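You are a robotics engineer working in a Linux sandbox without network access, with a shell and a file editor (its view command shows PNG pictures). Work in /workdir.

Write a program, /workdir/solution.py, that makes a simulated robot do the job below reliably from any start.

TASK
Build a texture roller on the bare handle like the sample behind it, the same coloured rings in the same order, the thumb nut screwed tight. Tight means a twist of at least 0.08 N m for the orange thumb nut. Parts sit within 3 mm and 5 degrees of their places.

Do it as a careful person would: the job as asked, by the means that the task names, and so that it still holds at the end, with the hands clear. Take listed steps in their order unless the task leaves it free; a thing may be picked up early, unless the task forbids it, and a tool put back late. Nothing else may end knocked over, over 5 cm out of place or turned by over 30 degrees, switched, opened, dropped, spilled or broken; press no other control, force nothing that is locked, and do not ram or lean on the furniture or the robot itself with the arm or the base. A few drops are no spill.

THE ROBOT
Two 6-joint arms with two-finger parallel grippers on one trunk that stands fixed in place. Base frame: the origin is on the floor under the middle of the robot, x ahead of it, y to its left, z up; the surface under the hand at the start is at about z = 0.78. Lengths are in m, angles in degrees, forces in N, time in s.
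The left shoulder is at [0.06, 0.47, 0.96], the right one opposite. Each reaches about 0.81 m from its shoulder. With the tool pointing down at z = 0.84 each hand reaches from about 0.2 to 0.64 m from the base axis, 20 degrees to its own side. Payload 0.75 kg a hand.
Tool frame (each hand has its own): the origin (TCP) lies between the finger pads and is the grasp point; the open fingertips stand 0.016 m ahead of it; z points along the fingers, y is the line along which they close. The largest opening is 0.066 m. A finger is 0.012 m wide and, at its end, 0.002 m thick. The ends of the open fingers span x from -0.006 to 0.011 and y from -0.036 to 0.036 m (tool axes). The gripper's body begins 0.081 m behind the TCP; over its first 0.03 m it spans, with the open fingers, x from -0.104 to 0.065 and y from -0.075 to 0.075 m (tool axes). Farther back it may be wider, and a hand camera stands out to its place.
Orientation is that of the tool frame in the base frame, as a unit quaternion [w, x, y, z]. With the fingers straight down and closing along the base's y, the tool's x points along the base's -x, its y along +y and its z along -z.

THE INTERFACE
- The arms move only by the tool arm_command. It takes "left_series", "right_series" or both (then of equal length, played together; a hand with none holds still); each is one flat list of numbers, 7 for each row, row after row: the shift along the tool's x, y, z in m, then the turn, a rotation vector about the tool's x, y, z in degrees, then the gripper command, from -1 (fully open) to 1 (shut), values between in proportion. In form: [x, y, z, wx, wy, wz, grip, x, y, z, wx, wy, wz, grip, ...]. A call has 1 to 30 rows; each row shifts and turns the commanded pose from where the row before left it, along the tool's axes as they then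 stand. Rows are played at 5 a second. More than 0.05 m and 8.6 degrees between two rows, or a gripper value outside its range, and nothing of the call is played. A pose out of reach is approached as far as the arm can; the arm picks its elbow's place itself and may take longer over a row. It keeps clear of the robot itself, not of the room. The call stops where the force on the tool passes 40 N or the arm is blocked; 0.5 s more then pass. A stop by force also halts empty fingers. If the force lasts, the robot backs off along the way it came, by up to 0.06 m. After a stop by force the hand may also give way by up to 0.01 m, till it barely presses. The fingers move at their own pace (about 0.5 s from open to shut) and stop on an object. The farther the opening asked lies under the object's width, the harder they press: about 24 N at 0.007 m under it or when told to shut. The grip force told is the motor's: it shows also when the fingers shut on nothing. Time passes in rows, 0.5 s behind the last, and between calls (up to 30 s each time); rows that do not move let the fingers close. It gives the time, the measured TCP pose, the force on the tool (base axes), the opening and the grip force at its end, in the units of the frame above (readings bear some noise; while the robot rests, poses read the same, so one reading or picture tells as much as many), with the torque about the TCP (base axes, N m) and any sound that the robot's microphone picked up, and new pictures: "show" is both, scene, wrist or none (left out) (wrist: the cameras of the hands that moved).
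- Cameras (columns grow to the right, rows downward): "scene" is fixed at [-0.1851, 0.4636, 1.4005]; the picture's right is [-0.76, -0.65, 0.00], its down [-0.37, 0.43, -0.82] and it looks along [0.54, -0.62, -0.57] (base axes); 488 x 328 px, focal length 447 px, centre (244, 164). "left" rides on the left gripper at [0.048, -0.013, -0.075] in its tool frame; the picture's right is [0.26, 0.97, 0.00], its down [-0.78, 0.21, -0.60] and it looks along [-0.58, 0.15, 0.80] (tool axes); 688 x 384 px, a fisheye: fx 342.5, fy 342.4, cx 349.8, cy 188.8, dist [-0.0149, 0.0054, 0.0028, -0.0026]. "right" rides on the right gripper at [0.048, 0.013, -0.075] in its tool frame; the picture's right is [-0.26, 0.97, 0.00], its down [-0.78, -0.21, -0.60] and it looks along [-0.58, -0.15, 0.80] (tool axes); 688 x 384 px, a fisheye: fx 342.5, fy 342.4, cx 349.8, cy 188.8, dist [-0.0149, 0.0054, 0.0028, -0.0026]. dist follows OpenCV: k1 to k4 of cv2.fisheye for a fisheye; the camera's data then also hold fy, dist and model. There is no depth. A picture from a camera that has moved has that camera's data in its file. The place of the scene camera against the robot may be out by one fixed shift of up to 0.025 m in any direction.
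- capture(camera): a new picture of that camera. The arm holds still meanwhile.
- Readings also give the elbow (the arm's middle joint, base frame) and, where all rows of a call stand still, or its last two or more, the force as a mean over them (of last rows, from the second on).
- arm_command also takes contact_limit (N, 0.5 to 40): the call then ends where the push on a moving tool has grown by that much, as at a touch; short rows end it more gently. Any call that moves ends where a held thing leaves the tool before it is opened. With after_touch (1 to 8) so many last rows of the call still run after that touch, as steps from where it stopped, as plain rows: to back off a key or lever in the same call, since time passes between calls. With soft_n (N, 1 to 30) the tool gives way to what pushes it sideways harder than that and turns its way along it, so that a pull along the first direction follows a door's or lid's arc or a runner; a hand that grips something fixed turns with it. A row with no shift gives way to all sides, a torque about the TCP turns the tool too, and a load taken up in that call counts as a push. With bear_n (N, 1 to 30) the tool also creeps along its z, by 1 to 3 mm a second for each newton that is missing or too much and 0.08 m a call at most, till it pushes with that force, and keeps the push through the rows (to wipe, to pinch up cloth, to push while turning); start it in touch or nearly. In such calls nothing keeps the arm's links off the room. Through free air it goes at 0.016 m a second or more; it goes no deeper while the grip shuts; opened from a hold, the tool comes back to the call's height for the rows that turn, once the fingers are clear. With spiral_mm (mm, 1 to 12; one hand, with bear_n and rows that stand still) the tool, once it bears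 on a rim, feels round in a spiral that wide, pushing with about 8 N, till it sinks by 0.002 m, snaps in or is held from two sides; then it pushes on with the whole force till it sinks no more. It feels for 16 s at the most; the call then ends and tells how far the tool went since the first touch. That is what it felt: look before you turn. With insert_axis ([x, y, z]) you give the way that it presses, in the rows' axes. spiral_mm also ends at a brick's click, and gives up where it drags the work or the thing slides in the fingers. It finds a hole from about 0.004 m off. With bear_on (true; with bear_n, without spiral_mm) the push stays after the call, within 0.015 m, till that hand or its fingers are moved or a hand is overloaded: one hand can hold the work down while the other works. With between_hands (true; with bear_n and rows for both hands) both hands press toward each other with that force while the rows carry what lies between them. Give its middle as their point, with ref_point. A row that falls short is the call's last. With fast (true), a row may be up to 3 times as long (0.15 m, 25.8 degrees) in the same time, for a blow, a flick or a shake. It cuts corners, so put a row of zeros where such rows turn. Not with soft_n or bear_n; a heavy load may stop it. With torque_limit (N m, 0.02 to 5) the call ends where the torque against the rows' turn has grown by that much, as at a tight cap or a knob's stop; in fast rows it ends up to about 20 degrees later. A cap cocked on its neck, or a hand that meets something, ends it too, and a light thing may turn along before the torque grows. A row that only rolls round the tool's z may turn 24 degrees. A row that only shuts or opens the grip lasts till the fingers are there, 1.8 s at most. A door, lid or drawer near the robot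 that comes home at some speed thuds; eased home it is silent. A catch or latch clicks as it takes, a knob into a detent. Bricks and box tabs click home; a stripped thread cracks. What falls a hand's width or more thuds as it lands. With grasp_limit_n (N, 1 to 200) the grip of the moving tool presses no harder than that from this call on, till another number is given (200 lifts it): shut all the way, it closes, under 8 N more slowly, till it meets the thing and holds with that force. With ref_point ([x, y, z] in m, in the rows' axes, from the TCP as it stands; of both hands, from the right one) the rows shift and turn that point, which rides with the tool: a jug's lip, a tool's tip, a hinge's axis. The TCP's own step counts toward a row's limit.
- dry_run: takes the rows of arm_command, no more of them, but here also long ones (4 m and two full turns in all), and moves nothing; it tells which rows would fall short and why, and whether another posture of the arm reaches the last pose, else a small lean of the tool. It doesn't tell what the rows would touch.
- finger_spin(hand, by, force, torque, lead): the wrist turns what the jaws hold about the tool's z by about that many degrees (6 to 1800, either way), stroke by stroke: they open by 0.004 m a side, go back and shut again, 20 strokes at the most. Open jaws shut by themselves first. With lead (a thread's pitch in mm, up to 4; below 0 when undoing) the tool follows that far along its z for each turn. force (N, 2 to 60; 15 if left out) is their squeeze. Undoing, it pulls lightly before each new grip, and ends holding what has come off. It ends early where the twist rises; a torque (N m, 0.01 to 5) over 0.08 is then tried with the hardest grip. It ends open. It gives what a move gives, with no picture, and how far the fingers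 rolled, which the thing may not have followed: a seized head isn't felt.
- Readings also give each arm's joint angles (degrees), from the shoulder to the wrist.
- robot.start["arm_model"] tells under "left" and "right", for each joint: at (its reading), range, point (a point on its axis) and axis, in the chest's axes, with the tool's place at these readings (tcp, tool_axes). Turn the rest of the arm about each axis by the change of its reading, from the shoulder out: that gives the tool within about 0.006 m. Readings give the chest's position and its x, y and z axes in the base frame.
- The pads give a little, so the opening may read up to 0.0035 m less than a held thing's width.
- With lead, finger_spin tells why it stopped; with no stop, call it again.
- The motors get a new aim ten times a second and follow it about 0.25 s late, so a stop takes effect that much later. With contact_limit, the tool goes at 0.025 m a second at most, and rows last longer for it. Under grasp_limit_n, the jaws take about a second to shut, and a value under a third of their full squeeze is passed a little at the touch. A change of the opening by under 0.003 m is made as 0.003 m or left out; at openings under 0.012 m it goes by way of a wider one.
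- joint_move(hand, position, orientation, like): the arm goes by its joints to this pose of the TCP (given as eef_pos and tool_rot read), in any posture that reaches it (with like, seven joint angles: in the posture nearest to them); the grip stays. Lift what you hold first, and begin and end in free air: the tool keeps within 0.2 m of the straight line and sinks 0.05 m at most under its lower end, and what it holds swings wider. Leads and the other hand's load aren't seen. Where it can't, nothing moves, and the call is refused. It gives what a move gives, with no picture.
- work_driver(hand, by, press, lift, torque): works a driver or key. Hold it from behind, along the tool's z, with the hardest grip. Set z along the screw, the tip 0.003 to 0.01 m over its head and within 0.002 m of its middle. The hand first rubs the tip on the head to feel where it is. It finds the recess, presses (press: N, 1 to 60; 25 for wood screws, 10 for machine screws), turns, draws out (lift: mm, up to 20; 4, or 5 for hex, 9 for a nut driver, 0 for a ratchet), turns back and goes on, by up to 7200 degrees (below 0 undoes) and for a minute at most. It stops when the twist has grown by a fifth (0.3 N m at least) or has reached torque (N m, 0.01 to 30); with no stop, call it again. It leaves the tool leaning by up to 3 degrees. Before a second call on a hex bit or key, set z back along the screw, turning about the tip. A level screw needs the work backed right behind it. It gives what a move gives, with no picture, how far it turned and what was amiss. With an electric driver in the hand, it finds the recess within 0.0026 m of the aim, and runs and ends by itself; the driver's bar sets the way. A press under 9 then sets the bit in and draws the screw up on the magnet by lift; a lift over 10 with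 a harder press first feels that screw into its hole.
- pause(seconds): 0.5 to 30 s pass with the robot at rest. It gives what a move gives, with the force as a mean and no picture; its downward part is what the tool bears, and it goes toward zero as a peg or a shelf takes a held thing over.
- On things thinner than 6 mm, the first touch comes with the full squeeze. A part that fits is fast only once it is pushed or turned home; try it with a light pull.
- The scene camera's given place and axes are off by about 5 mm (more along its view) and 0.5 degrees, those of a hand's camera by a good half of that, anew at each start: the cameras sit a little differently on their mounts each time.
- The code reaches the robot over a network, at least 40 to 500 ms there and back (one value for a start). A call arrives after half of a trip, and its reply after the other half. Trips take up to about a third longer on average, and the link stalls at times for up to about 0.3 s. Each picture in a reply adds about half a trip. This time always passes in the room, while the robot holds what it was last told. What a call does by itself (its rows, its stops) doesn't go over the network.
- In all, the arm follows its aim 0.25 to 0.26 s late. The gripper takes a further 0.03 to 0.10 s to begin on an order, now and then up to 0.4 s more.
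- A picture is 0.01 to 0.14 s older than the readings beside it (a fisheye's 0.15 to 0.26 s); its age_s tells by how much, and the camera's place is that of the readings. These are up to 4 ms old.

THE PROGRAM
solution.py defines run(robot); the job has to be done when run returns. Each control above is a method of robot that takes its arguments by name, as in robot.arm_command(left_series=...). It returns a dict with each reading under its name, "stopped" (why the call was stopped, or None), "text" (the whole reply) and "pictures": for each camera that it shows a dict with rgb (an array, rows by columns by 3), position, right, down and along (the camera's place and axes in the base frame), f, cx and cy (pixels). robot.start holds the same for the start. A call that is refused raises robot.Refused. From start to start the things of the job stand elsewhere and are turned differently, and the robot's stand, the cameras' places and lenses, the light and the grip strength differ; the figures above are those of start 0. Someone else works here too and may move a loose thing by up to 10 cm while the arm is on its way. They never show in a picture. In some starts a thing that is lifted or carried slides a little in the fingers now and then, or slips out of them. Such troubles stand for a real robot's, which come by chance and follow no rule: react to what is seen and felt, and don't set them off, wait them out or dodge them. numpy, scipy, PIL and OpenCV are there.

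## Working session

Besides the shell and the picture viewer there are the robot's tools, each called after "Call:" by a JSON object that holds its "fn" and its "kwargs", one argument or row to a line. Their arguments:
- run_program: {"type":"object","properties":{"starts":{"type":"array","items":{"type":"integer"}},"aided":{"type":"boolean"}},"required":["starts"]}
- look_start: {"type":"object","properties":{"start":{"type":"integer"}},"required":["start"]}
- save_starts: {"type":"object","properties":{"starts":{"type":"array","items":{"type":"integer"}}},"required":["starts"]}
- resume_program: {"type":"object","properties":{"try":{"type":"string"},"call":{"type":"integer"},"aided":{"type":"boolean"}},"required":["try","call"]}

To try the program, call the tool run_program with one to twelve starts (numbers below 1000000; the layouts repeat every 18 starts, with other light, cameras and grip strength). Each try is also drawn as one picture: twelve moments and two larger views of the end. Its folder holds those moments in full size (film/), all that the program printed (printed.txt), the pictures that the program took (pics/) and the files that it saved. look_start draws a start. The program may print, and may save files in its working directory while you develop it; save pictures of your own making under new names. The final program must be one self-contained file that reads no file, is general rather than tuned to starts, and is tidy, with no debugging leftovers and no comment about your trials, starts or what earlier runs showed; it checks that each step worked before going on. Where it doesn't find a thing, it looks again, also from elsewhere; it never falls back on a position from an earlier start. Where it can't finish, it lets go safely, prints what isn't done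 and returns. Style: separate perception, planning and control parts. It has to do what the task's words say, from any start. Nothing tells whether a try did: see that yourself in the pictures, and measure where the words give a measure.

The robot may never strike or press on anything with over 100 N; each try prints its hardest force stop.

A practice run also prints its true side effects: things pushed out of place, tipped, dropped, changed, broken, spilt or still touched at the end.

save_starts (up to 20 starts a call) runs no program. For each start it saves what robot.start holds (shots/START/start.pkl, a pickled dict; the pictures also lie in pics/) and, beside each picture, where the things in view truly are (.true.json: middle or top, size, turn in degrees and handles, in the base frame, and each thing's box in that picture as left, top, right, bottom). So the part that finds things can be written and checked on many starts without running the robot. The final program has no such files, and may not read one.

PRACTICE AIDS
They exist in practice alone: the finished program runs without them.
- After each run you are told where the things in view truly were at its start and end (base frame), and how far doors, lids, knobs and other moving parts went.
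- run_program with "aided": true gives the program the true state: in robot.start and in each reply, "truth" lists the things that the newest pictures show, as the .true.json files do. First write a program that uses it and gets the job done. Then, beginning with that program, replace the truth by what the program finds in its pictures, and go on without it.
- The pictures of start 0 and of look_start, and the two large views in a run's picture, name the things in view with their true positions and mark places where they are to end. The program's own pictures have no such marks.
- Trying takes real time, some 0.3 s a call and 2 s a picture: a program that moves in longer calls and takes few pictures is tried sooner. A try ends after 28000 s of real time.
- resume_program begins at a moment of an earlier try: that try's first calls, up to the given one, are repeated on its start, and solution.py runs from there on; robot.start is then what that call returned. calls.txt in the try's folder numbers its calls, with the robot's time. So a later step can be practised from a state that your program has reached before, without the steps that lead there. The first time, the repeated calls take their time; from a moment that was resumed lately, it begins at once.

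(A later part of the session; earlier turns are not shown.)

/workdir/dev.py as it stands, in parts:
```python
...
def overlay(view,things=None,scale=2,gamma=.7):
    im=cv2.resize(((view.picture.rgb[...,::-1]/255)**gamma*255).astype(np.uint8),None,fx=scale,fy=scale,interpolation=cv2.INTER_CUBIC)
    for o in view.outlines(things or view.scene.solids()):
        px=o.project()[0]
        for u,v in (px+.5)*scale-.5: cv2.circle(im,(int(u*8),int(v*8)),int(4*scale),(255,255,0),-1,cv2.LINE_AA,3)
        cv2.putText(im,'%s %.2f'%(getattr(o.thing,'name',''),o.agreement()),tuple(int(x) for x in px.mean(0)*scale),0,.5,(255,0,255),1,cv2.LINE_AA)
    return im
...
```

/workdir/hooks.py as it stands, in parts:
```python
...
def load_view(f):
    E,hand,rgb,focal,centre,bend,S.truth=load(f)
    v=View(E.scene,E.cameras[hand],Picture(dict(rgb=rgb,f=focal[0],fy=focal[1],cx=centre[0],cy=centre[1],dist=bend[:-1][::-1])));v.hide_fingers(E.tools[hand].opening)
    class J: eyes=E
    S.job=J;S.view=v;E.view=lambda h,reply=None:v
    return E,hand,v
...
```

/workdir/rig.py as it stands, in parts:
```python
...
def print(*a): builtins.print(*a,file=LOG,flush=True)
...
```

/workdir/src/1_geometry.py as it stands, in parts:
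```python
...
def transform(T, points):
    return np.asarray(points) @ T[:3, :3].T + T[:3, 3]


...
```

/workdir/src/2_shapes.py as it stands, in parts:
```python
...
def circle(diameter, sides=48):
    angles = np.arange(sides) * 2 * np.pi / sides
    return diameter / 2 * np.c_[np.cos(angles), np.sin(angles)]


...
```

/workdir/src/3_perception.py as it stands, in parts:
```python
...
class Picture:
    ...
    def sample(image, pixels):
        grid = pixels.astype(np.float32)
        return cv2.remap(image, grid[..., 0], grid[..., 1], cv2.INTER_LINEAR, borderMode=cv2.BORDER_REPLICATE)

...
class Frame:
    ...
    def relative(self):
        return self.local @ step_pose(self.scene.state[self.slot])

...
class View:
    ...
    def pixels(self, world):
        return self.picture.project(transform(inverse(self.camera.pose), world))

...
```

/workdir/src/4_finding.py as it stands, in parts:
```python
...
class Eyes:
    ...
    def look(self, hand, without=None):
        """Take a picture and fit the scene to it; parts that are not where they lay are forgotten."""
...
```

View /workdir/v/m.jpg

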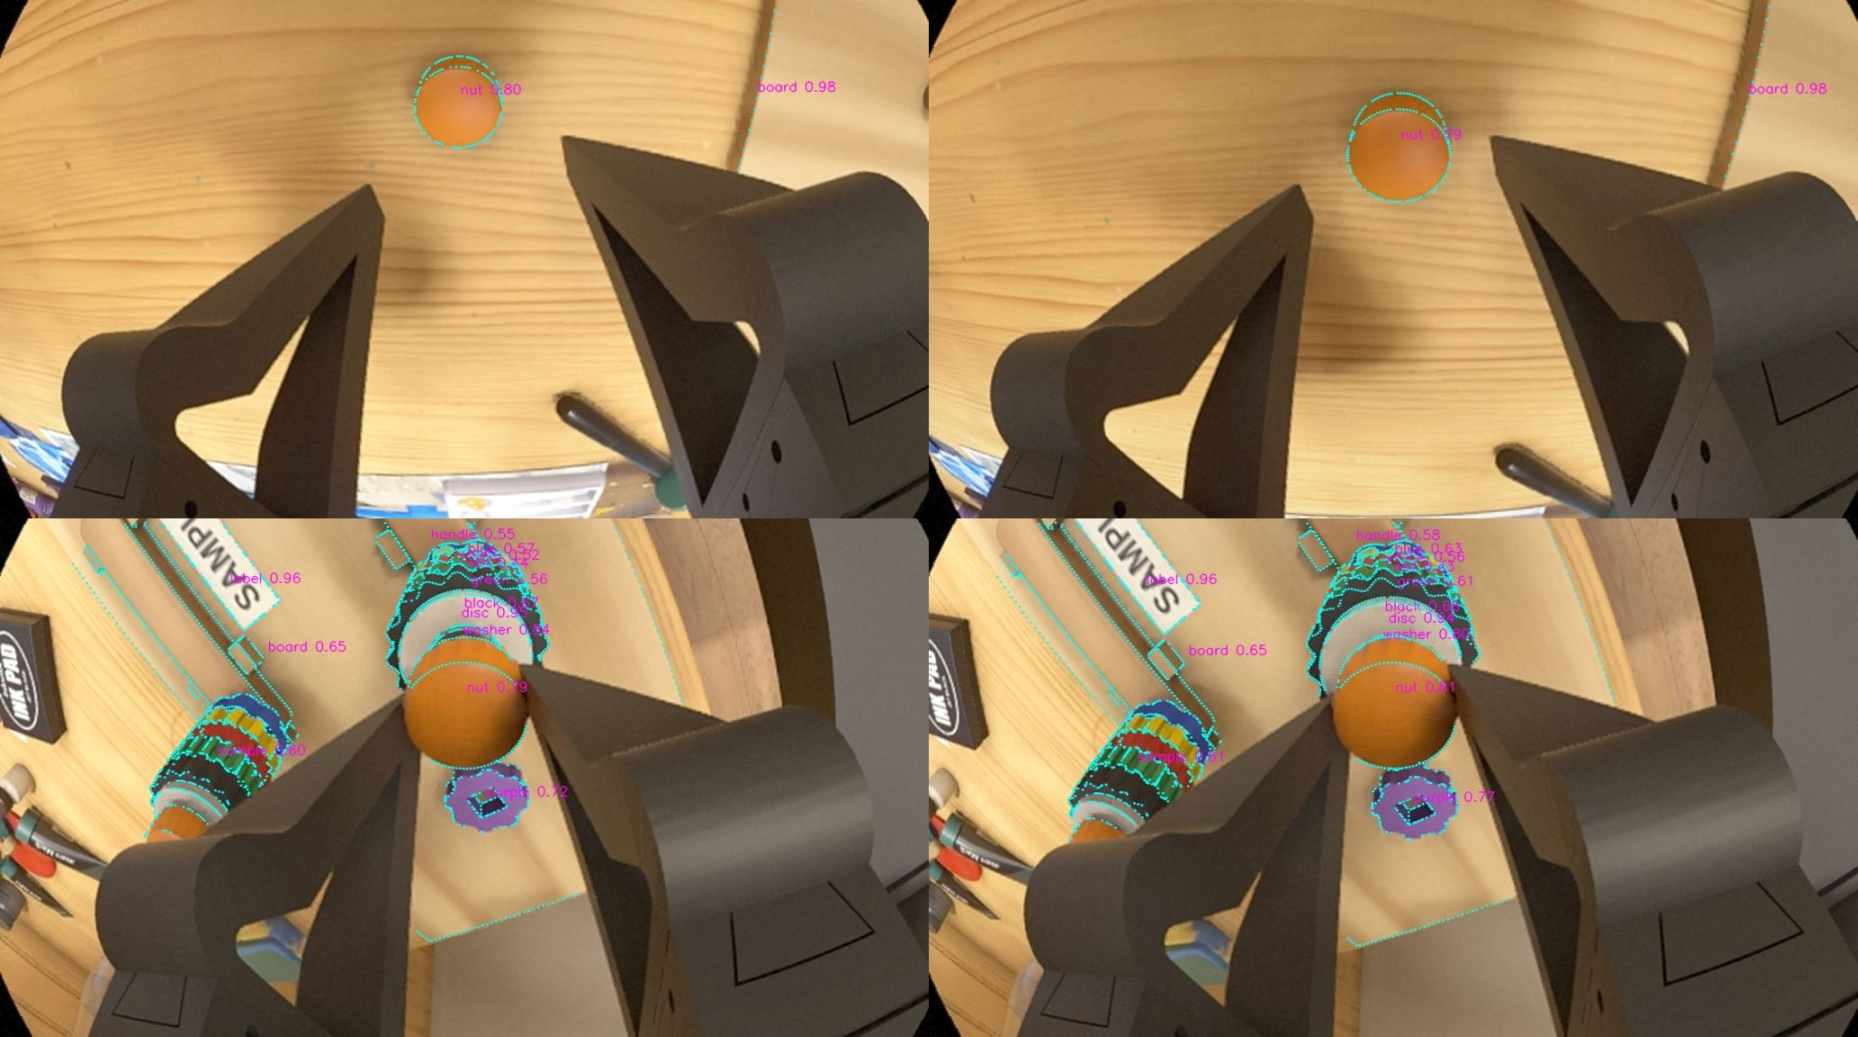

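```bash
cd /workdir; cat > zoom.py <<'E'
from hooks import *
import sys
def zoom(f,name,half=60,scale=4,ov=False,T=None):
    E,h,v=load_view(f);p=E.parts[name] if name in E.parts else getattr(E,name)
    c=v.pixels(transform(p.pose,p.shape.middle+(UP*.04 if name=='sample' else 0))[None])[0].round().astype(int)
    im=overlay(v,[p],scale) if ov else cv2.resize(((v.picture.rgb[...,::-1]/255)**.6*255).astype(np.uint8),None,fx=scale,fy=scale,interpolation=cv2.INTER_CUBIC)
    im=cv2.copyMakeBorder(im,*[half*scale]*4,0);return im[c[1]*scale:(c[1]+2*half)*scale,c[0]*scale:(c[0]+2*half)*scale]
def grid(ims,cols,out='/workdir/v/m.jpg'):
    ims=list(ims);ims+=[ims[0]*0]*(-len(ims)%cols);cv2.imwrite(out,np.vstack([np.hstack(ims[k:k+cols]) for k in range(0,len(ims),cols)]))
if __name__=='__main__':
    grid([zoom(glob.glob('/workdir/runs/%s*/view_%04d_*.pkl'%(a.split(':')[0],int(a.split(':')[1])))[0],sys.argv[1]) for a in sys.argv[2:]],4)
E
export OMP_NUM_THREADS=1; python zoom.py nut 012_start0:312 012_start0:336 012_start1:342 012_start1:352 012_start1:379 012_start1:410 012_start1:444 012_start1:484
```

```text
(no output)
```

View /workdir/v/m.jpg

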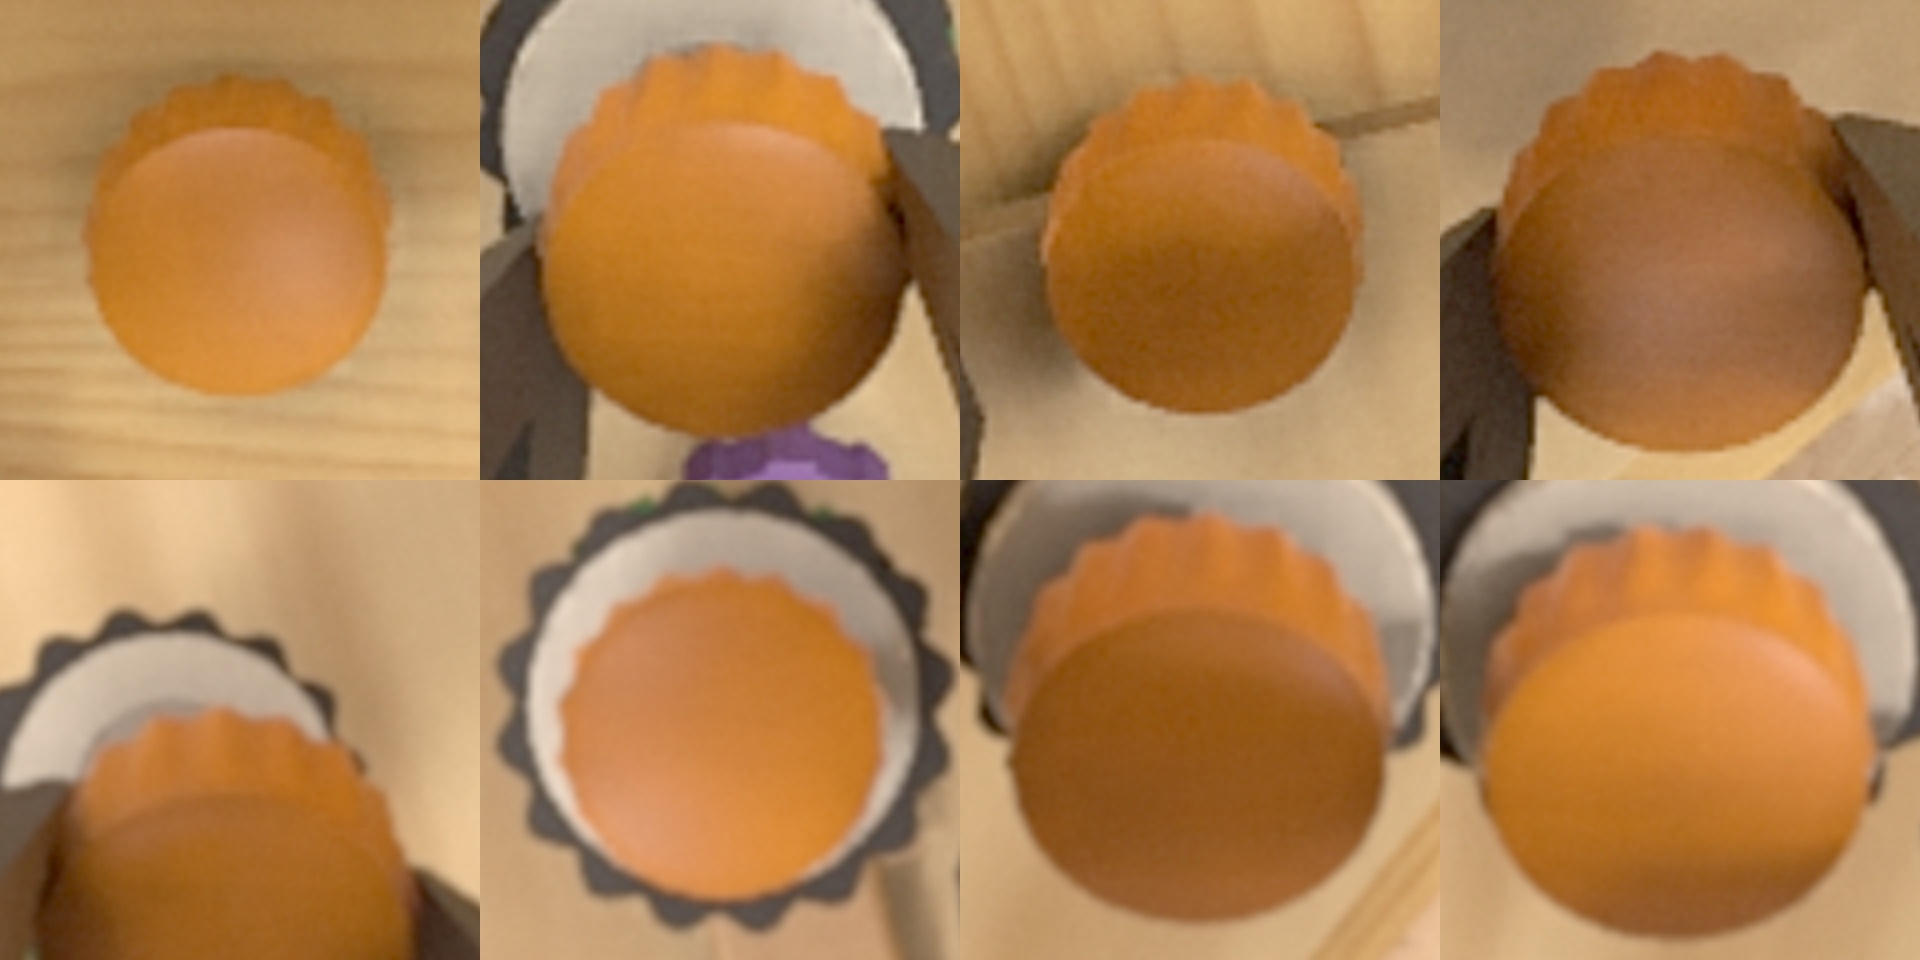

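```bash
cd /workdir; cat > t12.py <<'E'
from zoom import *
ims=[]
for a in ['012_start1:410','012_start1:415','012_start1:444','012_start1:468']:
    E,h,v=load_view(glob.glob('/workdir/runs/%s*/view_%04d_*.pkl'%(a.split(':')[0],int(a.split(':')[1])))[0])
    p=E.parts['nut'];E.look(h,without=p);t=S.truth[TN['nut']];print(t,E.parts['disc'].relative[:3,3]*1000,E.parts['black'].relative[:3,3]*1000)
    z0={'410':97.9,'415':97.9,'444':95.6,'468':92.1}[a[-3:]]
    c=E.parts['disc'].relative[:2,3]
    for z in (z0,z0+13.3):
        x,y=np.meshgrid(np.linspace(-16,16,480),np.linspace(-16,16,480))
        W=transform(E.handle.pose,np.dstack([x*MM+c[0],y*MM+c[1],x*0+z*MM]))
        im=((v.picture.sample(v.picture.rgb,v.pixels(W))[...,::-1]/255)**.6*255).astype(np.uint8).copy()
        for r in (12,13): 
            for k in range(120): cv2.circle(im,(int(240+15*r*np.cos(k*3*DEG)),int(240+15*r*np.sin(k*3*DEG))),1,(255,255,0),-1)
        ims.append(im)
grid(ims[0::2]+ims[1::2],4)
E
export OMP_NUM_THREADS=1; python t12.py; grep -h "" runs/010_start0/log.txt | head -5
```

```text
{'name': 'orange thumb nut', 'centre': [0.368, 0.115, 0.894], 'size': [0.026, 0.026, 0.014], 'yaw': 44.0, 'tilt': 0, 'foot_top_z': [0.887, 0.901], 'n': 410} [-0.33  0.62 83.35] [-0.4  -0.17 70.51]
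{'name': 'orange thumb nut', 'centre': [0.368, 0.115, 0.894], 'size': [0.026, 0.026, 0.014], 'yaw': 44.0, 'tilt': 0, 'foot_top_z': [0.887, 0.901], 'n': 415} [-0.27  0.68 83.42] [-0.33 -0.14 70.55]
{'name': 'orange thumb nut', 'centre': [0.368, 0.115, 0.892], 'size': [0.026, 0.026, 0.014], 'yaw': -134.0, 'tilt': 0, 'foot_top_z': [0.885, 0.899], 'n': 444} [-0.31  0.63 83.57] [-0.37 -0.16 70.67]
{'name': 'orange thumb nut', 'centre': [0.367, 0.115, 0.888], 'size': [0.026, 0.026, 0.014], 'yaw': 108.0, 'tilt': 0, 'foot_top_z': [0.881, 0.895], 'n': 468} [-0.34  0.58 83.71] [-0.43 -0.15 70.82]
    [ -0.05   0.04 103.84] [2.8, 5.4, 3.4] nut [0.316, 0.015, 0.903] yaw -28.0 tilt 3 z [0.895, 0.91]
    [ -0.31  -0.05 101.75] [2.4, 4.7, 3.8] nut [0.316, 0.015, 0.9] yaw -28.0 tilt 3 z [0.893, 0.908]
    [-0.35 -0.52 98.46] [3.4, 5.8, 2.1] nut [0.316, 0.015, 0.897] yaw -28.0 tilt 3 z [0.89, 0.905]
released [ 0.48 -0.19 96.17] nut [0.317, 0.014, 0.894] yaw -28.0 tilt 0 z [0.887, 0.901] handle [0.316, -0.053, 0.84] yaw -90.0 tilt 0 z [0.789, 0.891]
KEEP rel time 348.4
```

View /workdir/v/m.jpg

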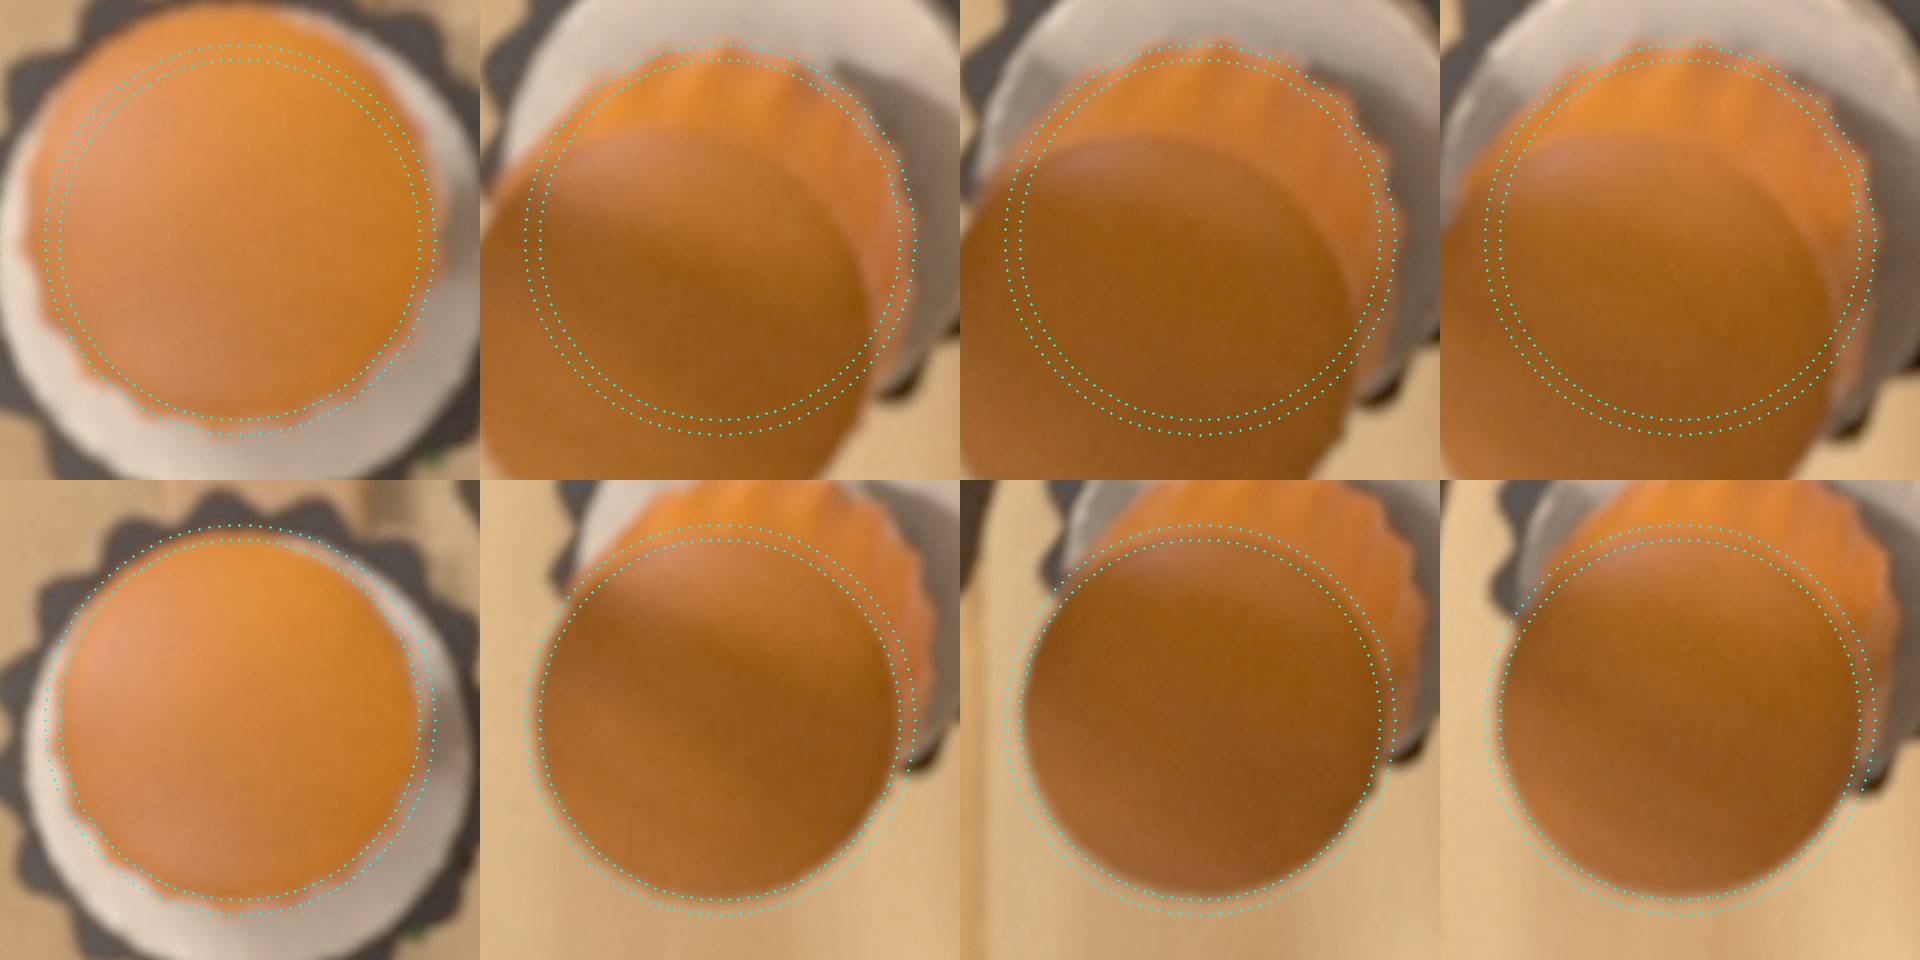

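```bash
cd /workdir; export OMP_NUM_THREADS=1; sed -i 's/sys.argv\[1\]) for a/sys.argv[1],40,6) for a/' zoom.py; python zoom.py washer 012_start0:291 012_start0:297 012_start0:304 012_start0:307 012_start1:289 012_start1:298 012_start1:314 012_start1:317
```

```text
(no output)
```

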